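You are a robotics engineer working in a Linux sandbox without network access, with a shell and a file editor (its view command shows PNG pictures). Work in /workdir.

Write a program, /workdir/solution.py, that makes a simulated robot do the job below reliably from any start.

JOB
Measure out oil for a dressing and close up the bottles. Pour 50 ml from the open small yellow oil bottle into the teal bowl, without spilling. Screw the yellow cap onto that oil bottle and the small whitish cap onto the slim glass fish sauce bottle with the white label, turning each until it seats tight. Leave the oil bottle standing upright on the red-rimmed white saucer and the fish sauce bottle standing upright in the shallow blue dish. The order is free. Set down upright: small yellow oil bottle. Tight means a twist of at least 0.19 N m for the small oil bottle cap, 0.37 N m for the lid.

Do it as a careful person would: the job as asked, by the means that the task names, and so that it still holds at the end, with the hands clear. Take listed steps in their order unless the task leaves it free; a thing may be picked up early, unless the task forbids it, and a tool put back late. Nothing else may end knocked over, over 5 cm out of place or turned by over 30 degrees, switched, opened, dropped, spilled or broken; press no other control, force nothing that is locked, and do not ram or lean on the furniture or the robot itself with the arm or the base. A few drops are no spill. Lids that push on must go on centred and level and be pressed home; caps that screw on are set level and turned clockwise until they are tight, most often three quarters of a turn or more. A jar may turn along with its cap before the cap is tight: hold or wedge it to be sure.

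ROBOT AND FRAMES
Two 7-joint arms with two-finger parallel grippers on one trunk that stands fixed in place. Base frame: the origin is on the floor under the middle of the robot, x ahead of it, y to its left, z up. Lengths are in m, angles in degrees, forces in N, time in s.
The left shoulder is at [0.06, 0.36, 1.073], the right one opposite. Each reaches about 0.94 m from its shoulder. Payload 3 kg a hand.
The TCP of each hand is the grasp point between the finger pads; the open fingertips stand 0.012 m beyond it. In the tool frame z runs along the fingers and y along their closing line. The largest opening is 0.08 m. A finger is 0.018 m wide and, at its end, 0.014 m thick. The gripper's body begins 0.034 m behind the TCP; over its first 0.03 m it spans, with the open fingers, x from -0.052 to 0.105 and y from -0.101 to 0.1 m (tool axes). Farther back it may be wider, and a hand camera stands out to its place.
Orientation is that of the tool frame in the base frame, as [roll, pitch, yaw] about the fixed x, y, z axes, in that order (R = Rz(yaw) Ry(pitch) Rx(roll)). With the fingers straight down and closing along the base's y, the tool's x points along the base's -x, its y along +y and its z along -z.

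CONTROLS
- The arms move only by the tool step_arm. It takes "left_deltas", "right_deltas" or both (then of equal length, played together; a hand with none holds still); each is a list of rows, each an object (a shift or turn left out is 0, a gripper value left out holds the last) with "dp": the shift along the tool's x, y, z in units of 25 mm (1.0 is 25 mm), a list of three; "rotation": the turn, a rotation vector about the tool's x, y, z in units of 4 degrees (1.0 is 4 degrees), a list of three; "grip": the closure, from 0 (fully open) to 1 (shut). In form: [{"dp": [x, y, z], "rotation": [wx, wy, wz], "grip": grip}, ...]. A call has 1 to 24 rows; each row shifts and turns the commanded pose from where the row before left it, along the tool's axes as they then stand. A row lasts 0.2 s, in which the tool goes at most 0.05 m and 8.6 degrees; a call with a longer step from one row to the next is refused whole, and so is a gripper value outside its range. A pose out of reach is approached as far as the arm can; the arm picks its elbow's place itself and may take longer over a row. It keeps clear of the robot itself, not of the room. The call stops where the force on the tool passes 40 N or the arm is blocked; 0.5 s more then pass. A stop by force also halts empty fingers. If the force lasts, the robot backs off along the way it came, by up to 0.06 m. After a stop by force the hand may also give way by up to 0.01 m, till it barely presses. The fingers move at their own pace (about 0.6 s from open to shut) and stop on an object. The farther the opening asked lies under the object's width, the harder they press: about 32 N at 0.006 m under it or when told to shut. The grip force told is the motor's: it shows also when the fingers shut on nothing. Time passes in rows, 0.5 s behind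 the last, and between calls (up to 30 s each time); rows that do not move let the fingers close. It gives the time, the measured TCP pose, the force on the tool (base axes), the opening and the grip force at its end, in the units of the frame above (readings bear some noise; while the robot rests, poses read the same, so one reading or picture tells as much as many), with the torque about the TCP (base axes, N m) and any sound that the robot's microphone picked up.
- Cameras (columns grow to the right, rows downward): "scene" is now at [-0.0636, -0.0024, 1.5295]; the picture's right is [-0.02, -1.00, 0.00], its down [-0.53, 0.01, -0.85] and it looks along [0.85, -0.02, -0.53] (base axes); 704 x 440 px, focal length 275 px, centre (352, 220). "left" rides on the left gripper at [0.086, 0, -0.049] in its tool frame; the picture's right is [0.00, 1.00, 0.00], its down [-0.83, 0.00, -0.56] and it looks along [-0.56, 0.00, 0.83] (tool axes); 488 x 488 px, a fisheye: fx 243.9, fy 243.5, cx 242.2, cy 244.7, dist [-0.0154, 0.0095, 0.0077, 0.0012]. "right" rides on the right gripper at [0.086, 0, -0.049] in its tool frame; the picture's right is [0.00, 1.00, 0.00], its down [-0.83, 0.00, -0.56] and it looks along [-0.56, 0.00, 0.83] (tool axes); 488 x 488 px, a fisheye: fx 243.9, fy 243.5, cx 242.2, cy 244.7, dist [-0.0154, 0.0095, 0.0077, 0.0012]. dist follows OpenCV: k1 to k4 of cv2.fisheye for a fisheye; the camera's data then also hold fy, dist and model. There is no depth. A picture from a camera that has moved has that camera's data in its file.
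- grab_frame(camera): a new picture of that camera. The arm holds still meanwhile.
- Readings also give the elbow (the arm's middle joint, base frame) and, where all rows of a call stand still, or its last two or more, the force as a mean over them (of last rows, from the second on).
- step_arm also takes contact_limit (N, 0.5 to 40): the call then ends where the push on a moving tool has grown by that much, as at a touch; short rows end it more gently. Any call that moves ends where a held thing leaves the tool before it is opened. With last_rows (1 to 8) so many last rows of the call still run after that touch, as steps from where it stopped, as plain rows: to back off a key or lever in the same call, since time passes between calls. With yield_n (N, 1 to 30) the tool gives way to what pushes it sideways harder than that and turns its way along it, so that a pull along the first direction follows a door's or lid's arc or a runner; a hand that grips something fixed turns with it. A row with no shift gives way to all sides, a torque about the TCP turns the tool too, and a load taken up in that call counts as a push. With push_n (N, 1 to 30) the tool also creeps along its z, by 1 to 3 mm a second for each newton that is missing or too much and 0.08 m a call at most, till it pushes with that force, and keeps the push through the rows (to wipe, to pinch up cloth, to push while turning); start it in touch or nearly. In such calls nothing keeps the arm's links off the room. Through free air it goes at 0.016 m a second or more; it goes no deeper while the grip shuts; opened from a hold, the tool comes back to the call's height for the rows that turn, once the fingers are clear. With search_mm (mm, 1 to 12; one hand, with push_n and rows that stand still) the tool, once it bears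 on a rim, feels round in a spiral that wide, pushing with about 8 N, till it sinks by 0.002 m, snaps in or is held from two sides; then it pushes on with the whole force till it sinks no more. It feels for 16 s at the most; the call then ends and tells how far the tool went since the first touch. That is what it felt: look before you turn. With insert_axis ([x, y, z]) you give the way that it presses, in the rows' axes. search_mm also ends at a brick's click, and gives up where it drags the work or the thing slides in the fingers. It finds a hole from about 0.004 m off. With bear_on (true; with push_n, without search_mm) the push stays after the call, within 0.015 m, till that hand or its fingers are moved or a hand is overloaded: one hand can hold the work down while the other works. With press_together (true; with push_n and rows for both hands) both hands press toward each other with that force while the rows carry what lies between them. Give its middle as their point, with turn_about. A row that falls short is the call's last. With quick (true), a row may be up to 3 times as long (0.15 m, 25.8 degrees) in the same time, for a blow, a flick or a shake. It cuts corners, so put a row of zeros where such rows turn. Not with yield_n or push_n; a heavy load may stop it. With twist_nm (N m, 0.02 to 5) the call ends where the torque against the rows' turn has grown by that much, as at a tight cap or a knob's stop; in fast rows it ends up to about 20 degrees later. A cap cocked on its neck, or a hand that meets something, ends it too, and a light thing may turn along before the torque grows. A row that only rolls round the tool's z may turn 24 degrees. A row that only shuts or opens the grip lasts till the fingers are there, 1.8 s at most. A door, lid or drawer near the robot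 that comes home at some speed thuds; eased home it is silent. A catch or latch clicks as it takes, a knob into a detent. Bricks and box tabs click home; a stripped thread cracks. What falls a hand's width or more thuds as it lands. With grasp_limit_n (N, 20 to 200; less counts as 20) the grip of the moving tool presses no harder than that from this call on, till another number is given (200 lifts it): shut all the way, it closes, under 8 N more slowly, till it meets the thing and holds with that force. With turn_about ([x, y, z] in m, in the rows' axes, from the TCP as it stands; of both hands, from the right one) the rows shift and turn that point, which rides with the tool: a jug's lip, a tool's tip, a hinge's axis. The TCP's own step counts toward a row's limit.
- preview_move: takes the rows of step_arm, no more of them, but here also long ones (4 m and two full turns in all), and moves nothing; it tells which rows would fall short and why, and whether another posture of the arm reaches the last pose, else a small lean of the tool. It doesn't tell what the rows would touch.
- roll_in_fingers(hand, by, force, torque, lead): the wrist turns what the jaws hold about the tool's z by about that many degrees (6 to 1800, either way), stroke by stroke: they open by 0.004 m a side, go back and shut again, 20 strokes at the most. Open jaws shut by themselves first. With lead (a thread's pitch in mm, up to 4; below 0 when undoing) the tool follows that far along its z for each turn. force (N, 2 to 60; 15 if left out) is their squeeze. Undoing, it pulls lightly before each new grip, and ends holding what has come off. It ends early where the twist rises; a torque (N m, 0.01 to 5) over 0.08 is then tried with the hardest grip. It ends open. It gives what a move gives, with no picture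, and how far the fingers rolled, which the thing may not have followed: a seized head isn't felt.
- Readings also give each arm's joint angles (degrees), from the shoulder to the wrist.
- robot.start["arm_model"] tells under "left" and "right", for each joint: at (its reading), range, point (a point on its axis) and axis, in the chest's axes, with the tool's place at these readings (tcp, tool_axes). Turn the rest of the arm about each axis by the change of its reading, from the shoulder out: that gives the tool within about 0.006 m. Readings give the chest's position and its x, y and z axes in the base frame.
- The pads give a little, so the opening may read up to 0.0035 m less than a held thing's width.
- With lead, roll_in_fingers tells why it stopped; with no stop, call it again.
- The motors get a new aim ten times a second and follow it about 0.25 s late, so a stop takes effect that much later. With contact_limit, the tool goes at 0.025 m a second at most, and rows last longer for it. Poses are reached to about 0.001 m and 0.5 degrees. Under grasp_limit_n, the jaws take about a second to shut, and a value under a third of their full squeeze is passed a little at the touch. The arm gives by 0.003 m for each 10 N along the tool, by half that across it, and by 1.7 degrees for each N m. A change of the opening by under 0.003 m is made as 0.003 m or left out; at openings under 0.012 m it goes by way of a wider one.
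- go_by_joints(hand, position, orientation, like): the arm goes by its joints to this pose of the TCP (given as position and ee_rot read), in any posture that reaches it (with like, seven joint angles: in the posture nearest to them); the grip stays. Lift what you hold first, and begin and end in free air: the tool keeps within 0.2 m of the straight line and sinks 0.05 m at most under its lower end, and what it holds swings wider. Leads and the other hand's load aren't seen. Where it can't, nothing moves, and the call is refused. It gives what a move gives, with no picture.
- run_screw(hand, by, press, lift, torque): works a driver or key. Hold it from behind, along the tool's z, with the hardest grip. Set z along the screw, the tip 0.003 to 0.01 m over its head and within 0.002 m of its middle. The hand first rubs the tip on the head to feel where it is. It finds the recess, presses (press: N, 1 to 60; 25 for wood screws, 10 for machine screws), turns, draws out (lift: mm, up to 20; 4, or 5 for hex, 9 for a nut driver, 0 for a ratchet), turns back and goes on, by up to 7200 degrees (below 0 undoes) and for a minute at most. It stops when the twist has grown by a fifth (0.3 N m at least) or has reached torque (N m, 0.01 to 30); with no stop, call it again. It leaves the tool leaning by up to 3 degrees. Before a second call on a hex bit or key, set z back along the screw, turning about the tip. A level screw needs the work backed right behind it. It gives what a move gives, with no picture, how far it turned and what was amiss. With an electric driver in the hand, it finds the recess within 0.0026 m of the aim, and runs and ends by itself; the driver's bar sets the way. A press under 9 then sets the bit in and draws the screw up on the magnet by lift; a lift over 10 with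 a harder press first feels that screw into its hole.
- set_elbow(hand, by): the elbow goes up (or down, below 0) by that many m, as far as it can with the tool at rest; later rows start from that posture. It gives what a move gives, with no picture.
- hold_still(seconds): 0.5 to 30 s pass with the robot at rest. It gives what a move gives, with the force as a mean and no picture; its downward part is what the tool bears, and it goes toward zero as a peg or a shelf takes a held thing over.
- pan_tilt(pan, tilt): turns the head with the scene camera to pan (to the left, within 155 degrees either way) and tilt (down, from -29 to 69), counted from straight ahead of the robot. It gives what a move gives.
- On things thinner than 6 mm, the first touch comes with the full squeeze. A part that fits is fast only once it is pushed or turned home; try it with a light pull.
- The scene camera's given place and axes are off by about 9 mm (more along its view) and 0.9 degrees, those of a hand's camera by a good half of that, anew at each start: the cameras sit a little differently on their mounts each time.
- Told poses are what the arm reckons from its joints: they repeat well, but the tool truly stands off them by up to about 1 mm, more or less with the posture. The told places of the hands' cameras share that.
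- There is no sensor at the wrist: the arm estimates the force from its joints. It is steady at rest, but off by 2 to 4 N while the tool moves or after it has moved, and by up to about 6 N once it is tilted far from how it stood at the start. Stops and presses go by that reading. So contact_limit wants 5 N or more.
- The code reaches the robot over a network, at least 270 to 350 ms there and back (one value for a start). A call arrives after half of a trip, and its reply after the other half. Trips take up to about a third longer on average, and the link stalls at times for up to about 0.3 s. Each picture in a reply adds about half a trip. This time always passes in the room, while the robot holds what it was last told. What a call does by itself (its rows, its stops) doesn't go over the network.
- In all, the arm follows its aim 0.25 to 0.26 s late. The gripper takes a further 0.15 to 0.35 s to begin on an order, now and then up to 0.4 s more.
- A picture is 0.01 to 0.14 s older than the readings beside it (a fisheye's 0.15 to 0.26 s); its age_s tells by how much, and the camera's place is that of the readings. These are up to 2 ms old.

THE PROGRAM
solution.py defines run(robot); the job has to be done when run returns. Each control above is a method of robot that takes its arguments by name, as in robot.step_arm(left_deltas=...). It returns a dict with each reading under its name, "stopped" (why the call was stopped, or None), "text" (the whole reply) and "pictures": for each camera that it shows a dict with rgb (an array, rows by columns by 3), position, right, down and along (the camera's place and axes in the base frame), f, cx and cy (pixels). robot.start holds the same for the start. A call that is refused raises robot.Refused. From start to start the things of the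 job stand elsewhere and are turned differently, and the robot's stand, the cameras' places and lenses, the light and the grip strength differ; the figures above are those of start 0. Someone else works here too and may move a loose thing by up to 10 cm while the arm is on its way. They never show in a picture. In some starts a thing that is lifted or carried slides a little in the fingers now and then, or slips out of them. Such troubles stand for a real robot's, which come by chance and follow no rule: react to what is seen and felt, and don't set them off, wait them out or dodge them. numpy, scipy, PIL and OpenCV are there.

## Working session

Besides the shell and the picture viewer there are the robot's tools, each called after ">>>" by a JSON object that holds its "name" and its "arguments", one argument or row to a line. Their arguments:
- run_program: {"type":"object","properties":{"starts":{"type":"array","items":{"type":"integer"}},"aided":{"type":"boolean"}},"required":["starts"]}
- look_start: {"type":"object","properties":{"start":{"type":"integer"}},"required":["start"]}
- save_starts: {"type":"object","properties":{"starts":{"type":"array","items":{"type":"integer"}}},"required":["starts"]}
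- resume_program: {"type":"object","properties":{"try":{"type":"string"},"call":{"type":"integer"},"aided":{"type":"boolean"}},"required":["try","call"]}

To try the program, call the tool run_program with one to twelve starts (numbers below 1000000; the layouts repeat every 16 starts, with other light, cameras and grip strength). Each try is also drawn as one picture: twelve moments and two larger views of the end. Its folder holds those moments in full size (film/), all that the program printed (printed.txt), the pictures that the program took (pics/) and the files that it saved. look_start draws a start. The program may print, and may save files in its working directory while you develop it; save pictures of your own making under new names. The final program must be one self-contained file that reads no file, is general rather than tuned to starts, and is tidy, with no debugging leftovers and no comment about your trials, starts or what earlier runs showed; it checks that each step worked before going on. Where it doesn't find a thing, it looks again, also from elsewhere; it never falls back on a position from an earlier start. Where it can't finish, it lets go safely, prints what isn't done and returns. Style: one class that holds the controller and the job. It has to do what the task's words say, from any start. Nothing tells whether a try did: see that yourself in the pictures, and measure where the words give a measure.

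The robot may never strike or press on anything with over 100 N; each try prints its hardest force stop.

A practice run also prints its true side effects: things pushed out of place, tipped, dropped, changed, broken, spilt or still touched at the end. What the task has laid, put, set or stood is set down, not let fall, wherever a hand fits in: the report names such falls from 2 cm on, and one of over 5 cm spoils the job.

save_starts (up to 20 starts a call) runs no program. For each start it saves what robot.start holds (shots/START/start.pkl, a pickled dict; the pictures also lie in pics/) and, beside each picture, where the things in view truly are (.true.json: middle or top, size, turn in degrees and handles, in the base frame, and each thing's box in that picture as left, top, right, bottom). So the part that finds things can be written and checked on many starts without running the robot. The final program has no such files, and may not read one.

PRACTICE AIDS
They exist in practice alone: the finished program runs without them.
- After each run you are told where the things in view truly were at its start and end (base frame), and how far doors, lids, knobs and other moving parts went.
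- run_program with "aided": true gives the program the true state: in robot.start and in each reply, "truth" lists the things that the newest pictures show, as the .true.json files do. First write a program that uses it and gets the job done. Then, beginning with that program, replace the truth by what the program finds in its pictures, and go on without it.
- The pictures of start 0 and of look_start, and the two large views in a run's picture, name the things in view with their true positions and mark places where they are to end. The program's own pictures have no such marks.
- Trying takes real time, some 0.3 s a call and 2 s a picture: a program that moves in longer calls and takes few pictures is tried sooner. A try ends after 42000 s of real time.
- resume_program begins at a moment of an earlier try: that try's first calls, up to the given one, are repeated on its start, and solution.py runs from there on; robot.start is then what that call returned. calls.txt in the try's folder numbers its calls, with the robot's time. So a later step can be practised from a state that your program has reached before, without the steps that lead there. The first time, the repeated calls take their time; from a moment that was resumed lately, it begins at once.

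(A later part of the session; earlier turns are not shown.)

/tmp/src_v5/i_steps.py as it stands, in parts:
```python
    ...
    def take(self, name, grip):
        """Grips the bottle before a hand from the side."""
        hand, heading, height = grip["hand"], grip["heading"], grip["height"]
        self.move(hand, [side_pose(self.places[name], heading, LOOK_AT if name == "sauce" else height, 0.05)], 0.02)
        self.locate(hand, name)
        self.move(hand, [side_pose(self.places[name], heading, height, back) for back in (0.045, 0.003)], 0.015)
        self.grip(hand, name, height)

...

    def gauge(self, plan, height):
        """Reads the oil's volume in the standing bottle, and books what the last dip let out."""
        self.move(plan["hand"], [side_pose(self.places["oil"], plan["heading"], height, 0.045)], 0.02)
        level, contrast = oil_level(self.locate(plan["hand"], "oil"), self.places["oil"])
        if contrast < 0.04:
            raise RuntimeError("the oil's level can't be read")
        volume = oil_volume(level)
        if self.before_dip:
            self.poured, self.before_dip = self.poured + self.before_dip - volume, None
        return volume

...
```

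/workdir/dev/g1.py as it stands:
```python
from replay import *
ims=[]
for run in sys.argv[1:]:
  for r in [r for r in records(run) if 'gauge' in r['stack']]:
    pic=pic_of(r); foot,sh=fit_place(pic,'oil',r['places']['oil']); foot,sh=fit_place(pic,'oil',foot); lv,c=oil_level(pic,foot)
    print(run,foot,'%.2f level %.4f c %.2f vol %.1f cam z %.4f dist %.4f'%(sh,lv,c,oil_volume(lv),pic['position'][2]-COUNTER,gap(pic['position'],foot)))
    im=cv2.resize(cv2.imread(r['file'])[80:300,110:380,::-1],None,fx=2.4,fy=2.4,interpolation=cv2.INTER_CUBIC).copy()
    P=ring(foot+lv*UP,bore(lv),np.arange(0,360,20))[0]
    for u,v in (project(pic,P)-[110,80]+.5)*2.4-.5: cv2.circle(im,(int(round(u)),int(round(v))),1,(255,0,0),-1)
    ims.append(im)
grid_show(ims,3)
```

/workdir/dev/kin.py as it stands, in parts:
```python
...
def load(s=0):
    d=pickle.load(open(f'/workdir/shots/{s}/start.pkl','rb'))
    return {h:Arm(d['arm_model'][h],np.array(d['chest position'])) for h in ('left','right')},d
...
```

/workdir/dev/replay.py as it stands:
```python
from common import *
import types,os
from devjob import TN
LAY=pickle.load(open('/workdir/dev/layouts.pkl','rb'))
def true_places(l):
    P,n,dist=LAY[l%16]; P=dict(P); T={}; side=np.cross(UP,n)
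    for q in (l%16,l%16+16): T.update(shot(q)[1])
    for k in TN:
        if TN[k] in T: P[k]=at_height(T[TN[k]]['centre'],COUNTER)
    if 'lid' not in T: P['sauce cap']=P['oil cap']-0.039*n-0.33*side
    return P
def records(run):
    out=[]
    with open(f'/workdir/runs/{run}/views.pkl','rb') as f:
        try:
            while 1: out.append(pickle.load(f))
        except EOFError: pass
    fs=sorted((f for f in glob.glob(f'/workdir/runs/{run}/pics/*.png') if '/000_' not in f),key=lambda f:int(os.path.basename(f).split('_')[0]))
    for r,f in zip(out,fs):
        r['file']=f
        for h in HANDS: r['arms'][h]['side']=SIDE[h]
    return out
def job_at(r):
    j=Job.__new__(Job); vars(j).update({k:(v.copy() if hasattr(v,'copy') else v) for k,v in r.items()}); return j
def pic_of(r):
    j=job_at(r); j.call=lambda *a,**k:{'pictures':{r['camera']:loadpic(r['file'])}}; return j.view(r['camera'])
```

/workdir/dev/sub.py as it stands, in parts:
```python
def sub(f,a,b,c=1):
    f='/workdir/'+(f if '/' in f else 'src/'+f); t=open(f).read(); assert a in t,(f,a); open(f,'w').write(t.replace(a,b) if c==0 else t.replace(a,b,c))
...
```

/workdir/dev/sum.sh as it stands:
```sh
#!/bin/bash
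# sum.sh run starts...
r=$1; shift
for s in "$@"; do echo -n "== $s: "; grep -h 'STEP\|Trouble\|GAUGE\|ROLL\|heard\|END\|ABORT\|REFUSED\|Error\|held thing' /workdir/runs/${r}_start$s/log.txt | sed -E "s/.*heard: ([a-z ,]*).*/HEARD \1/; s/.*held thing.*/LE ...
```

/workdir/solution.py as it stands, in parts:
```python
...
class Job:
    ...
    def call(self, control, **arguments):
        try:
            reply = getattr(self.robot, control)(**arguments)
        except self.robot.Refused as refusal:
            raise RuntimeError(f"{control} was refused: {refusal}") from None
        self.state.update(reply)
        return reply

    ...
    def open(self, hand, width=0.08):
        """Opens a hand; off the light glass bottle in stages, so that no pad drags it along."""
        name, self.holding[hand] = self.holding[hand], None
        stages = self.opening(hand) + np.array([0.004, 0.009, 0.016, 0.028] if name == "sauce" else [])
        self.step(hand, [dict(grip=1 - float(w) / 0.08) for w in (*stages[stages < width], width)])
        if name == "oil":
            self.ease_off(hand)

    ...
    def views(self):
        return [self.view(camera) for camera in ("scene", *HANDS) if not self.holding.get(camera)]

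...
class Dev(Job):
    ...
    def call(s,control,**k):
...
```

>>> {"name": "run_program", "arguments": {
  "starts": [411,410,402,403,404,405,415,413,414,406,409,400]
}}

```text
start 411: the program ran to its end; ended at 490 s after 362 calls; force stops 0; side effects: none; picture: runs/041_start411/film.png
truly, at the start (base frame, m): fish sauce bottle middle [0.509, 0.324, 1.004], turned -96.0 degrees; shallow dish middle [0.798, 0.268, 0.935], turned -128.0 degrees; small oil bottle middle [0.49, 0.625, 1.043], turned -9.0 degrees; cheese bowl middle [0.655, 0.391, 0.948], turned 121.0 degrees; saucer middle [0.49, 0.842, 0.927], turned -64.0 degrees; tall tub lid middle [0.695, 0.708, 1.196], turned -50.0 degrees; mug middle [0.687, 0.692, 1.541], turned 120.0 degrees; small oil bottle cap middle [0.385, 0.564, 0.927], turned -50.0 degrees; wine glass middle [0.55, 0.88, 1.575], turned -50.0 degrees
truly, at the end (base frame, m): fish sauce bottle middle [0.654, 0.151, 1.004], turned -117.0 degrees; shallow dish middle [0.798, 0.268, 0.935], turned -128.0 degrees; small oil bottle middle [0.486, 0.621, 1.044], turned 12.0 degrees; cheese bowl middle [0.655, 0.391, 0.948], turned 121.0 degrees; saucer middle [0.49, 0.842, 0.927], turned -64.0 degrees; lid middle [0.654, 0.151, 1.083], turned 93.0 degrees; storage box lid middle [0.898, 0.499, 1.134], turned -50.0 degrees; annatto tub lid middle [0.837, 0.572, 1.191], turned -50.0 degrees; annatto tub middle [0.837, 0.572, 1.163], turned -50.0 degrees; storage box middle [0.898, 0.499, 1.025], turned -50.0 degrees
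truly, parts that move: back left burner knob turns from 0 (shut) to 180 (open) degrees: 0 at the start, 0 to 0 on the way, 0 at the end; front left burner knob turns from 0 (shut) to 180 (open) degrees: 0 at the start, 0 to 0 on the way, 0 at the end; oven knob turns from 0 (shut) to 240 (open) degrees: 0 at the start, 0 to 0 on the way, 0 at the end
0 pouroil capoil standoil standsauce

start 410: the program ran to its end; ended at 907 s after 569 calls; force stops 0; side effects: none; picture: runs/041_start410/film.png
truly, at the start (base frame, m): fish sauce bottle middle [0.568, 0.352, 1.004], turned -53.0 degrees; shallow dish middle [0.759, 0.218, 0.935], turned -89.0 degrees; small oil bottle middle [0.581, 0.652, 1.043], turned -55.0 degrees; cheese bowl middle [0.721, 0.509, 0.948], turned 35.0 degrees; saucer middle [0.497, 0.948, 0.927], turned -34.0 degrees; small oil bottle cap middle [0.466, 0.614, 0.927], turned -51.0 degrees
truly, at the end (base frame, m): fish sauce bottle middle [0.763, 0.22, 1.008], turned -76.0 degrees; shallow dish middle [0.759, 0.218, 0.935], turned -89.0 degrees; small oil bottle middle [0.496, 0.946, 1.047], turned 7.0 degrees; cheese bowl middle [0.721, 0.509, 0.948], turned 35.0 degrees; saucer middle [0.497, 0.948, 0.927], turned -34.0 degrees; small oil bottle cap middle [0.496, 0.946, 1.166], turned 172.0 degrees
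truly, parts that move: back left burner knob turns from 0 (shut) to 180 (open) degrees: 0 at the start, 0 to 0 on the way, 0 at the end; blender rotor turns from 0 (shut) to 360 (open) degrees: -0 at the start, -0 to -0 on the way, -0 at the end; blender low button slides from 0 (shut) to 4 (open) mm: -0 at the start, -0 to -0 on the way, -0 at the end; blender off button slides from 0 (shut) to 4 (open) mm: -0 at the start, -0 to -0 on the way, -0 at the end; blender medium button slides from 0 (shut) to 4 (open) mm: -0 at the start, -0 to -0 on the way, -0 at the end; blender pulse button slides from 0 (shut) to 4 (open) mm: -0 at the start, -0 to -0 on the way, -0 at the end; blender high button slides from 0 (shut) to 4 (open) mm: -0 at the start, -0 to -0 on the way, -0 at the end; front left burner knob turns from 0 (shut) to 180 (open) degrees: 0 at the start, 0 to 0 on the way, 0 at the end
50

start 402: the program ran to its end; ended at 726 s after 512 calls; force stops 0; side effects: none; picture: runs/041_start402/film.png
truly, at the start (base frame, m): fish sauce bottle middle [0.633, -0.029, 1.004], turned 2.0 degrees; shallow dish middle [0.818, -0.28, 0.935], turned 66.0 degrees; small oil bottle middle [0.817, 0.15, 1.043], turned 25.0 degrees; cheese bowl middle [0.802, -0.024, 0.948], turned -131.0 degrees; saucer middle [0.733, 0.398, 0.927], turned 85.0 degrees; small oil bottle cap middle [0.727, 0.217, 0.927], turned -92.0 degrees; lid middle [0.674, -0.112, 0.929], turned -92.0 degrees
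truly, at the end (base frame, m): fish sauce bottle middle [0.821, -0.279, 1.008], turned -19.0 degrees; shallow dish middle [0.818, -0.28, 0.935], turned 66.0 degrees; small oil bottle middle [0.734, 0.401, 1.047], turned 20.0 degrees; cheese bowl middle [0.802, -0.024, 0.948], turned -131.0 degrees; saucer middle [0.733, 0.398, 0.927], turned 85.0 degrees; small oil bottle cap middle [0.734, 0.401, 1.166], turned -150.0 degrees
truly, parts that move: back left burner knob turns from 0 (shut) to 180 (open) degrees: 0 at the start, 0 to 0 on the way, 0 at the end; front left burner knob turns from 0 (shut) to 180 (open) degrees: 0 at the start, 0 to 0 on the way, 0 at the end; oven knob turns from 0 (shut) to 240 (open) degrees: 0 at the start, 0 to 0 on the way, 0 at the end; igniter button slides from 0 (shut) to 4 (open) mm: -0 at the start, -0 to -0 on the way, -0 at the end; blender pulse button slides from 0 (shut) to 4 (open) mm: -0 at the start, -0 to -0 on the way, -0 at the end; blender high button slides from 0 (shut) to 4 (open) mm: -0 at the start, -0 to -0 on the way, -0 at the end; blender off button slides from 0 (shut) to 4 (open) mm: -0 at the start, -0 to -0 on the way, -0 at the end; blender medium button slides from 0 (shut) to 4 (open) mm: -0 at the start, -0 to -0 on the way, -0 at the end
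50

start 403: the program ran to its end; ended at 669 s after 460 calls; force stops 0; side effects: none; picture: runs/041_start403/film.png
truly, at the start (base frame, m): fish sauce bottle middle [0.815, -0.049, 1.004], turned -98.0 degrees; shallow dish middle [0.888, -0.236, 0.935], turned -27.0 degrees; small oil bottle middle [0.687, 0.14, 1.043], turned 96.0 degrees; cheese bowl middle [0.86, 0.06, 0.948], turned -84.0 degrees; saucer middle [0.924, 0.457, 0.927], turned 115.0 degrees
truly, at the end (base frame, m): fish sauce bottle middle [0.889, -0.235, 1.008], turned -118.0 degrees; shallow dish middle [0.888, -0.236, 0.935], turned -27.0 degrees; small oil bottle middle [0.922, 0.458, 1.047], turned 133.0 degrees; cheese bowl middle [0.86, 0.06, 0.948], turned -84.0 degrees; saucer middle [0.924, 0.457, 0.927], turned 115.0 degrees
truly, parts that move: blender pulse button slides from 0 (shut) to 4 (open) mm: -0 at the start, -0 to -0 on the way, -0 at the end; blender high button slides from 0 (shut) to 4 (open) mm: -0 at the start, -0 to -0 on the way, -0 at the end; blender medium button slides from 0 (shut) to 4 (open) mm: -0 at the start, -0 to -0 on the way, -0 at the end; blender rotor turns from 0 (shut) to 360 (open) degrees: -0 at the start, -0 to -0 on the way, -0 at the end; blender low button slides from 0 (shut) to 4 (open) mm: -0 at the start, -0 to -0 on the way, -0 at the end; blender off button slides from 0 (shut) to 4 (open) mm: -0 at the start, -0 to -0 on the way, -0 at the end; igniter button slides from 0 (shut) to 4 (open) mm: -0 at the start, -0 to -0 on the way, -0 at the end; back left burner knob turns from 0 (shut) to 180 (open) degrees: 0 at the start, 0 to 0 on the way, 0 at the end
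50

start 404: the program ran to its end; ended at 733 s after 501 calls; force stops 0; side effects: none; picture: runs/041_start404/film.png
truly, at the start (base frame, m): fish sauce bottle middle [0.625, -0.229, 1.004], turned -83.0 degrees; shallow dish middle [0.814, -0.202, 0.935], turned 130.0 degrees; small oil bottle middle [0.787, 0.185, 1.043], turned -78.0 degrees; cheese bowl middle [0.807, 0.047, 0.948], turned -86.0 degrees; saucer middle [0.624, 0.559, 0.927], turned 38.0 degrees
truly, at the end (base frame, m): fish sauce bottle middle [0.817, -0.2, 1.008], turned -85.0 degrees; shallow dish middle [0.814, -0.202, 0.935], turned 130.0 degrees; small oil bottle middle [0.625, 0.56, 1.047], turned -92.0 degrees; cheese bowl middle [0.807, 0.047, 0.948], turned -86.0 degrees; saucer middle [0.624, 0.559, 0.927], turned 38.0 degrees; small oil bottle cap middle [0.625, 0.56, 1.166], turned -157.0 degrees
truly, parts that move: igniter button slides from 0 (shut) to 4 (open) mm: -0 at the start, -0 to -0 on the way, -0 at the end; back left burner knob turns from 0 (shut) to 180 (open) degrees: 0 at the start, 0 to 0 on the way, 0 at the end; front left burner knob turns from 0 (shut) to 180 (open) degrees: 0 at the start, 0 to 0 on the way, 0 at the end; blender pulse button slides from 0 (shut) to 4 (open) mm: -0 at the start, -0 to -0 on the way, -0 at the end; blender high button slides from 0 (shut) to 4 (open) mm: -0 at the start, -0 to -0 on the way, -0 at the end; blender medium button slides from 0 (shut) to 4 (open) mm: -0 at the start, -0 to -0 on the way, -0 at the end; blender low button slides from 0 (shut) to 4 (open) mm: -0 at the start, -0 to -0 on the way, -0 at the end; blender off button slides from 0 (shut) to 4 (open) mm: -0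 at the start, -0 to -0 on the way, -0 at the end
51

start 405: the program ran to its end; ended at 821 s after 570 calls; force stops 0; side effects: none; picture: runs/041_start405/film.png
truly, at the start (base frame, m): fish sauce bottle middle [0.621, -0.296, 1.004], turned 97.0 degrees; shallow dish middle [0.797, -0.278, 0.935], turned -83.0 degrees; small oil bottle middle [0.666, 0.057, 1.043], turned -161.0 degrees; cheese bowl middle [0.836, 0.071, 0.948], turned 0.0 degrees; saucer middle [0.832, 0.481, 0.927], turned -64.0 degrees; lid middle [0.646, -0.16, 0.929], turned -97.0 degrees
truly, at the end (base frame, m): fish sauce bottle middle [0.799, -0.274, 1.008], turned 64.0 degrees; shallow dish middle [0.797, -0.278, 0.935], turned -83.0 degrees; small oil bottle middle [0.831, 0.482, 1.047], turned -155.0 degrees; cheese bowl middle [0.836, 0.071, 0.948], turned 0.0 degrees; saucer middle [0.832, 0.481, 0.927], turned -64.0 degrees; small oil bottle cap middle [0.831, 0.482, 1.166], turned 154.0 degrees
truly, parts that move: blender pulse button slides from 0 (shut) to 4 (open) mm: -0 at the start, -0 to -0 on the way, -0 at the end; blender high button slides from 0 (shut) to 4 (open) mm: -0 at the start, -0 to -0 on the way, -0 at the end; blender medium button slides from 0 (shut) to 4 (open) mm: -0 at the start, -0 to -0 on the way, -0 at the end; blender low button slides from 0 (shut) to 4 (open) mm: -0 at the start, -0 to -0 on the way, -0 at the end; blender off button slides from 0 (shut) to 4 (open) mm: -0 at the start, -0 to -0 on the way, -0 at the end; blender rotor turns from 0 (shut) to 360 (open) degrees: -0 at the start, -0 to -0 on the way, -0 at the end; igniter button slides from 0 (shut) to 4 (open) mm: -0 at the start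, -0 to -0 on the way, -0 at the end; back left burner knob turns from 0 (shut) to 180 (open) degrees: 0 at the start, 0 to 0 on the way, 0 at the end
48

start 415: the program ran to its end; ended at 750 s after 490 calls; force stops 0; side effects: none; picture: runs/041_start415/film.png
truly, at the start (base frame, m): fish sauce bottle middle [0.659, 0.118, 1.004], turned -73.0 degrees; shallow dish middle [0.828, -0.122, 0.935], turned -170.0 degrees; small oil bottle middle [0.793, 0.232, 1.043], turned -61.0 degrees; cheese bowl middle [0.858, 0.06, 0.948], turned 17.0 degrees; saucer middle [0.705, 0.454, 0.927], turned 27.0 degrees
truly, at the end (base frame, m): fish sauce bottle middle [0.831, -0.117, 1.008], turned -82.0 degrees; shallow dish middle [0.828, -0.122, 0.935], turned -170.0 degrees; small oil bottle middle [0.705, 0.455, 1.047], turned -59.0 degrees; cheese bowl middle [0.858, 0.06, 0.948], turned 17.0 degrees; saucer middle [0.705, 0.454, 0.927], turned 27.0 degrees; small oil bottle cap middle [0.705, 0.455, 1.166], turned -154.0 degrees
truly, parts that move: igniter button slides from 0 (shut) to 4 (open) mm: -0 at the start, -0 to -0 on the way, -0 at the end; back left burner knob turns from 0 (shut) to 180 (open) degrees: 0 at the start, 0 to 0 on the way, 0 at the end; blender pulse button slides from 0 (shut) to 4 (open) mm: -0 at the start, -0 to -0 on the way, -0 at the end; blender high button slides from 0 (shut) to 4 (open) mm: -0 at the start, -0 to -0 on the way, -0 at the end; blender medium button slides from 0 (shut) to 4 (open) mm: -0 at the start, -0 to -0 on the way, -0 at the end; blender off button slides from 0 (shut) to 4 (open) mm: -0 at the start, -0 to -0 on the way, -0 at the end; blender rotor turns from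 0 (shut) to 360 (open) degrees: -0 at the start, -0 to -0 on the way, -0 at the end
50

start 413: the program ran to its end; ended at 1111 s after 688 calls; force stops 0; side effects: none; picture: runs/041_start413/film.png
truly, at the start (base frame, m): fish sauce bottle middle [0.586, -0.214, 1.004], turned 2.0 degrees; shallow dish middle [0.763, -0.315, 0.935], turned 21.0 degrees; small oil bottle middle [0.785, 0.052, 1.043], turned 4.0 degrees; cheese bowl middle [0.69, -0.083, 0.948], turned 154.0 degrees; saucer middle [0.671, 0.412, 0.927], turned 165.0 degrees; lid middle [0.636, -0.196, 0.929], turned -93.0 degrees
truly, at the end (base frame, m): fish sauce bottle middle [0.763, -0.313, 1.008], turned 5.0 degrees; shallow dish middle [0.763, -0.315, 0.935], turned 21.0 degrees; small oil bottle middle [0.673, 0.412, 1.047], turned 10.0 degrees; cheese bowl middle [0.69, -0.083, 0.948], turned 154.0 degrees; saucer middle [0.671, 0.412, 0.927], turned 165.0 degrees; small oil bottle cap middle [0.673, 0.412, 1.166], turned -156.0 degrees; lid middle [0.763, -0.313, 1.087], turned -76.0 degrees
truly, parts that move: blender pulse button slides from 0 (shut) to 4 (open) mm: -0 at the start, -0 to -0 on the way, -0 at the end; blender high button slides from 0 (shut) to 4 (open) mm: -0 at the start, -0 to -0 on the way, -0 at the end; blender medium button slides from 0 (shut) to 4 (open) mm: -0 at the start, -0 to -0 on the way, -0 at the end; blender low button slides from 0 (shut) to 4 (open) mm: -0 at the start, -0 to -0 on the way, -0 at the end; blender off button slides from 0 (shut) to 4 (open) mm: -0 at the start, -0 to -0 on the way, -0 at the end; blender rotor turns from 0 (shut) to 360 (open) degrees: -0 at the start, -0 to -0 on the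 way, -0 at the end; igniter button slides from 0 (shut) to 4 (open) mm: -0 at the start, -0 to -0 on the way, -0 at the end; back left burner knob turns from 0 (shut) to 180 (open) degrees: 0 at the start, 0 to 0 on the way, 0 at the end
50

start 414: the program ran to its end; ended at 614 s after 444 calls; force stops 0; side effects: none; picture: runs/041_start414/film.png
truly, at the start (base frame, m): fish sauce bottle middle [0.588, -0.081, 1.004], turned -93.0 degrees; shallow dish middle [0.79, -0.104, 0.935], turned 71.0 degrees; small oil bottle middle [0.568, 0.171, 1.043], turned -42.0 degrees; cheese bowl middle [0.771, 0.144, 0.948], turned -83.0 degrees; saucer middle [0.803, 0.613, 0.927], turned 43.0 degrees; small oil bottle cap middle [0.618, 0.322, 0.927], turned -83.0 degrees; lid middle [0.618, -0.011, 0.929], turned -83.0 degrees
truly, at the end (base frame, m): fish sauce bottle middle [0.792, -0.099, 1.008], turned -124.0 degrees; shallow dish middle [0.79, -0.104, 0.935], turned 71.0 degrees; small oil bottle middle [0.801, 0.615, 1.047], turned 20.0 degrees; cheese bowl middle [0.771, 0.144, 0.948], turned -83.0 degrees; saucer middle [0.803, 0.613, 0.927], turned 43.0 degrees; small oil bottle cap middle [0.801, 0.615, 1.166], turned 150.0 degrees
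truly, parts that move: blender high button slides from 0 (shut) to 4 (open) mm: -0 at the start, -0 to -0 on the way, -0 at the end; blender medium button slides from 0 (shut) to 4 (open) mm: -0 at the start, -0 to -0 on the way, -0 at the end; blender low button slides from 0 (shut) to 4 (open) mm: -0 at the start, -0 to -0 on the way, -0 at the end; blender rotor turns from 0 (shut) to 360 (open) degrees: -0 at the start, -0 to -0 on the way, -0 at the end; blender off button slides from 0 (shut) to 4 (open) mm: -0 at the start, -0 to -0 on the way, -0 at the end; blender pulse button slides from 0 (shut) to 4 (open) mm: -0 at the start, -0 to -0 on the way, -0 at the end; igniter button slides from 0 (shut) to 4 (open) mm: -0 at the start, -0 to -0 on the way, -0 at the end; back left burner knob turns from 0 (shut) to 180 (open) degrees: 0 at the start, 0 to 0 on the way, 0 at the end
51

start 406: the program ran to its end; ended at 633 s after 443 calls; force stops 0; side effects: none; picture: runs/041_start406/film.png
truly, at the start (base frame, m): fish sauce bottle middle [0.632, 0.049, 1.004], turned -89.0 degrees; shallow dish middle [0.783, -0.232, 0.935], turned 146.0 degrees; small oil bottle middle [0.817, 0.132, 1.043], turned -73.0 degrees; cheese bowl middle [0.825, -0.045, 0.948], turned 86.0 degrees; saucer middle [0.797, 0.45, 0.927], turned 89.0 degrees; lid middle [0.639, -0.143, 0.929], turned -91.0 degrees
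truly, at the end (base frame, m): fish sauce bottle middle [0.788, -0.229, 1.008], turned -111.0 degrees; shallow dish middle [0.783, -0.232, 0.935], turned 146.0 degrees; small oil bottle middle [0.796, 0.452, 1.047], turned -84.0 degrees; cheese bowl middle [0.825, -0.045, 0.948], turned 86.0 degrees; saucer middle [0.797, 0.45, 0.927], turned 89.0 degrees; small oil bottle cap middle [0.796, 0.452, 1.166], turned -160.0 degrees
truly, parts that move: igniter button slides from 0 (shut) to 4 (open) mm: -0 at the start, -0 to -0 on the way, -0 at the end; back left burner knob turns from 0 (shut) to 180 (open) degrees: 0 at the start, 0 to 0 on the way, 0 at the end; front left burner knob turns from 0 (shut) to 180 (open) degrees: 0 at the start, 0 to 0 on the way, 0 at the end; blender pulse button slides from 0 (shut) to 4 (open) mm: -0 at the start, -0 to -0 on the way, -0 at the end; blender high button slides from 0 (shut) to 4 (open) mm: -0 at the start, -0 to -0 on the way, -0 at the end; blender medium button slides from 0 (shut) to 4 (open) mm: -0 at the start, -0 to -0 on the way, -0 at the end; blender low button slides from 0 (shut) to 4 (open) mm: -0 at the start, -0 to -0 on the way, -0 at the end; blender off button slides from 0 (shut) to 4 (open) mm: -0 at the start, -0 to -0 on the way, -0 at the end
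48

start 409: the program ran to its end; ended at 756 s after 499 calls; force stops 0; side effects: none; picture: runs/041_start409/film.png
truly, at the start (base frame, m): fish sauce bottle middle [0.623, -0.084, 1.004], turned 26.0 degrees; shallow dish middle [0.77, -0.355, 0.935], turned -49.0 degrees; small oil bottle middle [0.794, 0.109, 1.043], turned -140.0 degrees; cheese bowl middle [0.772, -0.082, 0.948], turned -85.0 degrees; saucer middle [0.722, 0.475, 0.927], turned 86.0 degrees; small oil bottle cap middle [0.686, 0.15, 0.927], turned -96.0 degrees
truly, at the end (base frame, m): fish sauce bottle middle [0.772, -0.354, 1.008], turned -3.0 degrees; shallow dish middle [0.77, -0.355, 0.935], turned -49.0 degrees; small oil bottle middle [0.724, 0.478, 1.047], turned -141.0 degrees; cheese bowl middle [0.772, -0.082, 0.948], turned -85.0 degrees; saucer middle [0.722, 0.475, 0.927], turned 86.0 degrees; small oil bottle cap middle [0.724, 0.478, 1.166], turned -163.0 degrees; lid middle [0.772, -0.354, 1.087], turned -161.0 degrees
truly, parts that move: igniter button slides from 0 (shut) to 4 (open) mm: -0 at the start, -0 to -0 on the way, -0 at the end; back left burner knob turns from 0 (shut) to 180 (open) degrees: 0 at the start, 0 to 0 on the way, 0 at the end; front left burner knob turns from 0 (shut) to 180 (open) degrees: 0 at the start, 0 to 0 on the way, 0 at the end; blender pulse button slides from 0 (shut) to 4 (open) mm: -0 at the start, -0 to -0 on the way, -0 at the end; blender high button slides from 0 (shut) to 4 (open) mm: -0 at the start, -0 to -0 on the way, -0 at the end; blender medium button slides from 0 (shut) to 4 (open) mm: -0 at the start, -0 to -0 on the way, -0 at the end; blender low button slides from 0 (shut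) to 4 (open) mm: -0 at the start, -0 to -0 on the way, -0 at the end; blender off button slides from 0 (shut) to 4 (open) mm: -0 at the start, -0 to -0 on the way, -0 at the end
50

start 400: the program ran to its end; ended at 692 s after 486 calls; force stops 0; side effects: none; picture: runs/041_start400/film.png
truly, at the start (base frame, m): fish sauce bottle middle [0.726, -0.148, 1.004], turned 133.0 degrees; shallow dish middle [0.703, -0.274, 0.935], turned -84.0 degrees; small oil bottle middle [0.784, 0.139, 1.043], turned -130.0 degrees; cheese bowl middle [0.815, -0.03, 0.948], turned -95.0 degrees; saucer middle [0.757, 0.451, 0.927], turned -124.0 degrees
truly, at the end (base frame, m): fish sauce bottle middle [0.706, -0.271, 1.008], turned 130.0 degrees; shallow dish middle [0.703, -0.274, 0.935], turned -84.0 degrees; small oil bottle middle [0.757, 0.453, 1.047], turned -114.0 degrees; cheese bowl middle [0.815, -0.03, 0.948], turned -95.0 degrees; saucer middle [0.757, 0.451, 0.927], turned -124.0 degrees; small oil bottle cap middle [0.757, 0.453, 1.166], turned -142.0 degrees; lid middle [0.706, -0.271, 1.087], turned 143.0 degrees
truly, parts that move: blender pulse button slides from 0 (shut) to 4 (open) mm: -0 at the start, -0 to -0 on the way, -0 at the end; blender high button slides from 0 (shut) to 4 (open) mm: -0 at the start, -0 to -0 on the way, -0 at the end; blender medium button slides from 0 (shut) to 4 (open) mm: -0 at the start, -0 to -0 on the way, -0 at the end; blender low button slides from 0 (shut) to 4 (open) mm: -0 at the start, -0 to -0 on the way, -0 at the end; blender off button slides from 0 (shut) to 4 (open) mm: -0 at the start, -0 to -0 on the way, -0 at the end; blender rotor turns from 0 (shut) to 360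 (open) degrees: -0 at the start, -0 to -0 on the way, -0 at the end; igniter button slides from 0 (shut) to 4 (open) mm: -0 at the start, -0 to -0 on the way, -0 at the end; back left burner knob turns from 0 (shut) to 180 (open) degrees: 0 at the start, 0 to 0 on the way, 0 at the end
48
```

```bash
cd /workdir/dev; ./sum.sh 041 411 410 402 403 404 405 415 413 414 406 409 400; grep -c -E "leant|blocked" ../runs/041_*/log.txt | grep -v ":0"
```

```text
== 411:   pour oil  l t8 r0.65 G0.0 LEFT-TOOL T:the oil bottle slipped out of the left hand.
 pour oil  l t71 r0.55 T:the oils level cant be read.
 pour oil  l t97 r0.41 T:the oils level cant be read.
 carry sauce  r t124 r0.54 REFUSED go_by_joints was refused: it found no way there; nothing moved
 cap sauce  l t189 r0.53 REFUSED go_by_joints was refused: it found no way there; nothing moved R226 R42! R18!
 pour oil  l t318 r1.07 T:the oils level cant be read.
 pour oil  l t345 r0.9 T:the oils level cant be read.
 pour oil  l t372 r0.41 T:the oils level cant be read.
 pour oil  l t400 r0.44 T:the oils level cant be read.
 pour oil  l t426 r0.4 T:the oils level cant be read.
 pour oil  l t454 r0.38 T:the oils level cant be read.
 carry sauce dish l t480 r0.68 ABORT END t490 w14094 
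== 410:   pour oil  l t8 r0.79 G0.0 G34.7 G46.5 G50.4
 carry sauce  l t162 r0.84
 carry oil  l t240 r0.84
 cap oil  l t301 r0.84 R229 R24! R10!
 carry sauce  l t414 r0.77
 carry oil saucer l t475 r0.77
 shift_cap sauce cap  l t585 r0.82
 carry sauce  l t652 r0.82
 cap sauce  l t714 r0.81 R228 R29! R8!
 carry sauce dish l t829 r1.6 END t907 w5090 
== 402:   pour oil  l t8 r0.97 G0.0 G26.6 G41.7 G45.7 G47.4 G49.9
 carry sauce  l t230 r0.79
 cap sauce  r t289 r0.77 R222 R36! R4!
 carry sauce dish r t400 r1.6
 carry oil  l t482 r0.96
 cap oil  l t540 r1.06 R224 R24! R2!
 carry oil saucer l t648 r0.77 END t726 w4347 
== 403:   pour oil  l t8 r1.6 G0.0 G25.2 G38.5 G49.5
 carry oil  l t154 r1.1
 cap oil  l t212 r1.1 R223 R34! R2!
 carry oil saucer l t325 r0.77
 carry sauce  r t411 r1.1
 cap sauce  r t474 r1.1 R222 R32! R7!
 carry sauce dish r t588 r1.46 END t669 w3595 
== 404:   carry sauce  l t8 r1.06
 cap sauce  r t70 r1.05 R224 R34! R10!
 carry sauce dish r t181 r1.6
 pour oil  l t261 r0.52 G0.0 G30.8 G45.6 G50.6
 carry oil  l t418 r1.1 T:the oil bottle slid in the fingers.
 carry oil  l t469 r0.9
 cap oil  l t536 r1.1 R224 R26! R4!
 carry oil saucer l t651 r0.77 END t733 w4034 
== 405:   pour oil  l t8 r1.49 G0.0 T:the oil bottle slid in the fingers.
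 pour oil  l t55 r1.16 G0.0 T:the oil bottle slid in the fingers.
 pour oil  l t103 r1.52 G0.0 T:the oils level cant be read.
 pour oil  l t183 r1.5 G27.6 G42.8 G48.5
 carry oil  l t314 r0.59
 cap oil  l t376 r0.57 R223 R28! R3!
 carry oil saucer l t488 r0.77
 carry sauce  l t570 r1.1
 cap sauce  r t629 r1.1 R224 R38! R4!
 carry sauce dish r t739 r1.47 END t820 w4247 
== 415:   carry sauce  l t8 r0.8
 cap sauce  r t70 r0.8 R222 R32! R3!
 carry sauce dish r t194 r1.6
 pour oil  l t280 r1.21 G0.0 G34.7 G45.1 G47.3 G50.1
 carry oil  l t488 r1.08
 cap oil  l t549 r1.1 R223 R29! R11!
 carry oil saucer l t665 r0.77 END t750 w4547 
== 413:   pour oil  l t8 r0.95 G0.0 G30.4 G45.8 G49.7
 shift_cap oil cap  l t170 r0.74
 carry oil  l t223 r0.74
 cap oil  l t285 r0.73 LEFT-TOOL T:the oil cap slipped out of the left hand.
 cap oil  l t376 r0.68 R225 R43! R4!
 carry oil saucer l t492 r0.77 T:the oil bottle slid in the fingers.
 carry oil saucer l t565 r0.77 T:the oil bottle slid in the fingers.
 carry oil saucer l t654 r0.77
 carry sauce  r t744 r0.69
 shift_cap sauce cap  r t833 r0.66
 cap sauce  r t902 r1.1 R221 R33! R10!
 carry sauce dish r t1022 r1.46 END t1111 w5758 
== 414:   pour oil  l t8 r0.94 G0.0 G38.5 G50.6
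 carry oil  l t112 r0.87
 cap oil  l t167 r0.83 T:the sauce is no longer
 cap oil  l t184 r0.83 R227 R29! R13!
 carry oil saucer l t292 r0.77
 carry sauce  l t374 r0.98
 cap sauce  r t432 r0.92 R222 R44! R3!
 carry sauce dish r t539 r1.6 END t614 w3360 
== 406:   cap sauce  r t8 r0.88 R222 R32! R3!
 carry sauce dish r t122 r1.6
 pour oil  r t198 r1.01 G0.0 G22.1 G34.5 G43.8 G48.4
 carry oil  l t390 r1.1
 cap oil  l t446 r1.1 R223 R31! R2!
 carry oil saucer l t554 r0.77 END t633 w3928 
== 409:   pour oil  l t8 r0.88 G0.0 T:the oil bottle slid in the fingers.
 pour oil  l t58 r0.93 G0.0 G31.8 G45.7 G49.5
 carry sauce  l t212 r1.1
 cap sauce  r t281 r1.1 R225 R30! R3!
 carry sauce dish r t399 r1.33
 carry oil  l t489 r1.06
 cap oil  l t550 r1.06 R223 R32! R2!
 carry oil saucer l t668 r0.77 END t756 w4016 
== 400:   pour oil  l t8 r1.32 G0.0 G28.7 G41.6 G46.1 G48.1
 carry oil  l t190 r1.06
 cap oil  l t249 r1.06 R223 R24! R8!
 carry oil saucer l t360 r0.77
 carry sauce  r t440 r0.8
 cap sauce  r t507 r0.8 R222 R29! R4!
 carry sauce dish r t615 r1.6 END t692 w5463 
```

```bash
cd /workdir/dev; grep -v -E "TRACK| pic " ../runs/041_start411/log.txt | sed -n 14,52p | cut -c1-175; python g1.py 041_start411 | head -9; grep -E "LEVEL" ../runs/041_start405/log.txt | tr '\n' ' '
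```

```text
  FIT oil [0.4898 0.6248] 0.83
  FIT oil [0.4898 0.6248] 0.83
  LEVEL 0.1638 0.16
GAUGE 576.4 poured 0.0 0
27 step_ l t33.2 w5 [0.4729, 0.5775, 1.0102] F [-0.5, -1.3, 0.9] Tz 0.04 0.1 g 0.08 0.0 q [-12, -4, 6, 156, -113, 78, -25]   
  FIT oil [0.4901 0.6257] 0.85
  FIT oil [0.4901 0.6257] 0.85
29 step_ l t35.4 w5 [0.4894, 0.6228, 1.0099] F [0.3, -0.4, 0.1] Tz -0.07 -0.06 g 0.08 0.0 q [-16, 0, 2, 152, -120, 75, -24]   
30 step_ l t38.3 w13 [0.4895, 0.6225, 1.0099] F [0.9, -0.2, -0.4] Tz -0.04 -0.04 g 0.0635 23.4 q [-16, 0, 2, 152, -120, 75, -24] {'grasp_limit_n': 28}  
  LIE [80.  -0.3  3.3] [ 1.    -0.001 -0.005] 0.95
32 step_ l t41.0 w34 [0.4896, 0.6224, 1.1386] F [0.3, 0.7, -1.1] Tz -0.02 -0.04 g 0.0563 0.0 q [-17, -19, 0, 151, -115, 64, -42]  STOP stopped in row 7 (left hand): the held t
33 step_ l t42.4 w48 [0.4896, 0.6228, 1.1388] F [0.1, 0.0, -1.6] Tz 0.08 0.0 g 0.08 0.0 q [-17, -19, 0, 151, -115, 64, -42]   
34 step_ l t44.1 w63 [0.4892, 0.623, 1.1307] F [1.2, -0.1, -1.2] Tz 0.26 0.01 g 0.08 0.1 q [-16, -18, 0, 151, -116, 65, -41]   
Trouble: the oil bottle slipped out of the left hand.
35 step_ l t46.9 w104 [0.4595, 0.5377, 1.3101] F [0.3, -0.4, -0.8] Tz 0.05 0.11 g 0.08 0.1 q [-10, -40, 5, 146, -94, 65, -72]   
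36 go_by l t50.6 w126 [0.3262, 0.6583, 1.3394] F [0.5, -0.2, 1.1] Tz 0.1 0.14 g 0.08 0.1 q [-57, -25, -1, 106, 18, 100, -90]   
40 go_by l t55.0 w147 [0.2176, 0.6413, 1.3097] F [-0.3, 0.8, 1.9] Tz -0.03 0.05 g 0.08 0.0 q [-61, -38, 0, 119, 0, 100, -20]   
42 go_by l t57.9 w94 [0.3797, 0.45, 1.31] F [-1.2, 1.2, 0.5] Tz 0.01 -0.06 g 0.08 0.0 q [-16, -37, 0, 118, 0, 99, 25]   
44 go_by l t62.2 w125 [0.3262, 0.6582, 1.3394] F [-0.8, 1.3, 2.2] Tz 0.06 -0.15 g 0.08 0.0 q [-57, -24, -1, 105, 18, 100, -90]   
45 go_by r t64.6 w101 [0.5367, 0.0053, 1.3098] F [-0.1, -0.8, 0.1] Tz 0.12 -0.01 g 0.08 0.3 q [34, 13, 4, 66, -1, 101, -1]   
47 go_by r t67.5 w104 [0.399, 0.1347, 1.31] F [0.0, 1.5, 0.8] Tz 0.11 0.05 g 0.08 0.1 q [55, 13, 1, 66, 0, 101, 7]   
49 go_by r t71.2 w112 [0.3985, -0.1464, 1.3403] F [0.9, 1.2, 0.2] Tz -0.03 0.03 g 0.08 0.1 q [27, -33, 0, 116, 12, 84, -40]   
  SEARCH | oil 0.82/0.14 [0.4841 0.6271]
STEP pour oil  l t71 w1305 plan 0s {'rating': 0.55, 'hand': 'left', 'heading': 70.29, 'height': 0.09, 'facing': 70.29, 'direction': 105.29, 'cost': 1.16, 'name': 'oil'}
50 go_by l t75.9 w159 [0.4534, 0.542, 1.3098] F [1.2, 0.4, 0.0] Tz 0.01 0.07 g 0.08 0.1 q [-8, -41, 3, 148, -96, 65, -72]   
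54 step_ l t79.1 w54 [0.4536, 0.5429, 1.24] F [2.5, -1.0, 0.0] Tz 0.28 0.02 g 0.08 0.0 q [-9, -38, 5, 154, -99, 66, -62]   
58 step_ l t82.5 w64 [0.4536, 0.5425, 1.1505] F [1.3, -2.3, 0.2] Tz 0.31 -0.1 g 0.08 0.2 q [-10, -30, 7, 159, -103, 70, -48]   
62 step_ l t85.8 w61 [0.4541, 0.5421, 1.0596] F [-0.2, 0.4, 0.2] Tz -0.18 -0.15 g 0.08 0.0 q [-10, -16, 9, 161, -106, 76, -33]   
  FIT oil [0.4847 0.6247] 0.71
  FIT oil [0.4847 0.6247] 0.71
  LEVEL 0.1666 0.02
67 step_ l t89.7 w53 [0.4701, 0.5824, 1.0403] F [1.4, -0.3, -1.3] Tz 0.28 -0.01 g 0.08 0.0 q [-14, -10, 6, 157, -114, 75, -29]   
  FIT oil [0.483  0.6215] 0.54
  FIT oil [0.483  0.6215] 0.54
  LEVEL 0.1917 -0.00
Trouble: the oil's level can't be read.
69 step_ l t93.3 w100 [0.4545, 0.54, 1.3105] F [1.7, 0.1, -1.8] Tz 0.07 0.0 g 0.08 0.1 q [-8, -41, 4, 147, -95, 65, -72]   
70 go_by l t97.0 w124 [0.3263, 0.658, 1.3401] F [-0.3, 1.8, 0.6] Tz -0.12 -0.11 g 0.08 0.1 q [-57, -25, -1, 106, 18, 99, -90]   
STEP pour oil  l t97 w2218 plan 0s {'rating': 0.41, 'hand': 'left', 'heading': 70.29, 'height': 0.09, 'facing': 70.29, 'direction': 105.29, 'cost': 1.16, 'name': 'oil'}
041_start411 [0.4898 0.6248 0.92  ] 0.83 level 0.1638 c 0.16 vol 576.4 cam z 0.1999 dist 0.0921
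041_start411 [0.483  0.6215 0.92  ] 0.53 level 0.1917 c -0.00 vol 655.3 cam z 0.2026 dist 0.0888
041_start411 [0.4851 0.6205 0.92  ] 0.91 level 0.0643 c 0.00 vol 221.3 cam z 0.2113 dist 0.0918
041_start411 [0.4843 0.6203 0.92  ] 0.65 level 0.1309 c -0.00 vol 458.8 cam z 0.2321 dist 0.0924
041_start411 [0.4871 0.6211 0.92  ] 0.82 level 0.1534 c 0.01 vol 539.0 cam z 0.1864 dist 0.0916
041_start411 [0.4838 0.6208 0.92  ] 0.48 level 0.0758 c 0.00 vol 262.3 cam z 0.1875 dist 0.0907
041_start411 [0.4856 0.6198 0.92  ] 0.64 level 0.2055 c 0.00 vol 674.7 cam z 0.2106 dist 0.0904
041_start411 [0.4876 0.622  0.92  ] 0.59 level 0.1033 c -0.00 vol 360.5 cam z 0.1713 dist 0.0948
041_start411 [0.4837 0.626  0.92  ] 0.52 level 0.1336 c 0.00 vol 468.3 cam z 0.2225 dist 0.0957
  LEVEL 0.1499 0.10   LEVEL 0.1497 0.21   LEVEL 0.1496 0.10   LEVEL 0.1495 0.23   LEVEL 0.1495 0.05   LEVEL 0.1492 0.07   LEVEL 0.1411 0.03   LEVEL 0.1412 0.06   LEVEL 0.1414 0.04   LEVEL 0.1372 0.11   LEVEL 0.1356 0.13 
```

View /tmp/m.png

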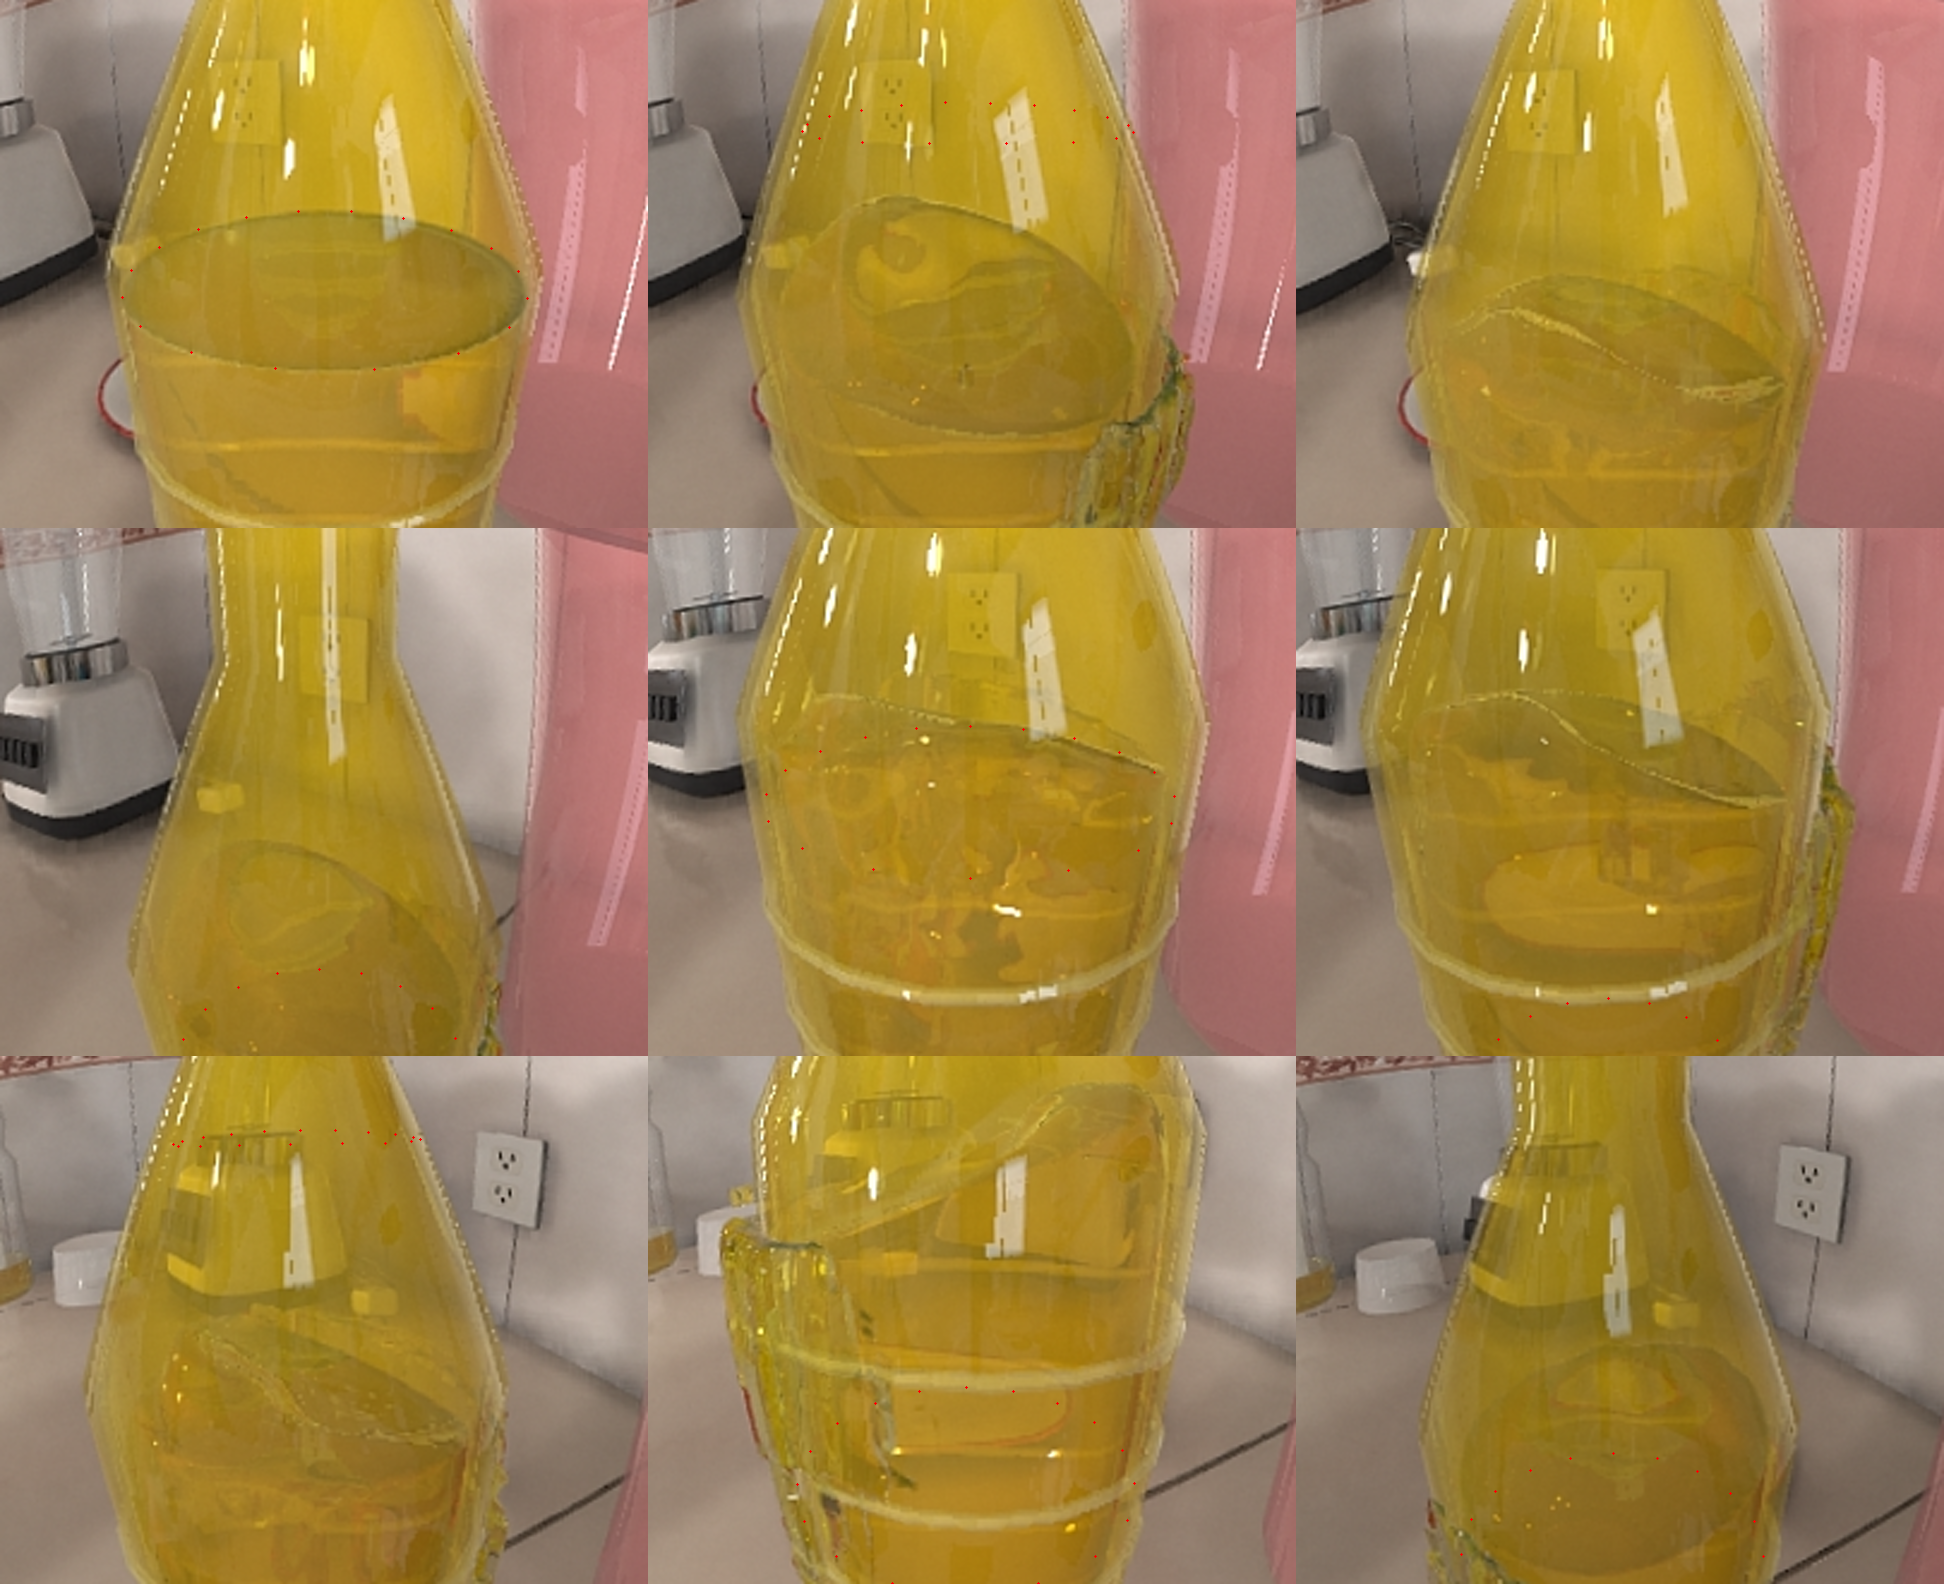

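```bash
cd /workdir/dev; cat > x.py <<'E'
from sub import *
sub('i_steps.py','''        if contrast < 0.04:
''','''        if contrast < 0.04:
            self.steady(plan)
''')
sub('i_steps.py','''    def gauge(self''','''    def steady(self, plan):
        """Holds the standing oil bottle for a while, in case it rocks and the oil sloshes."""
        self.take("oil", plan)
        self.call("hold_still", seconds=6)
        self.open(plan["hand"])

    def gauge(self''')
E
python x.py; cd ..; ./build.sh dev; cat >> solution.py <<'E'


def run(robot):
    global J
    R=[]
    with open('/workdir/runs/041_start411/views.pkl','rb') as f:
        while not R or R[-1]['n']<68: R.append(pickle.load(f))
    r=R[-1]; J=j=Dev.__new__(Dev); vars(j).update(r); j.robot=robot; j.state=dict(r['state'],**robot.start); j.t0=time.time()
    so=sys.stdout; sys.stdout=open('log.txt','w',buffering=1)
    plan=dict(hand='left',heading=70.29,height=0.09)
    try:
        j.steady(plan)
        for k in range(2): j.gauge(plan,0.117); j.call('hold_still',seconds=3)
    except Exception: traceback.print_exc(file=sys.stdout)
    sys.stdout=so
E
```

```text
1731 solution.py
```

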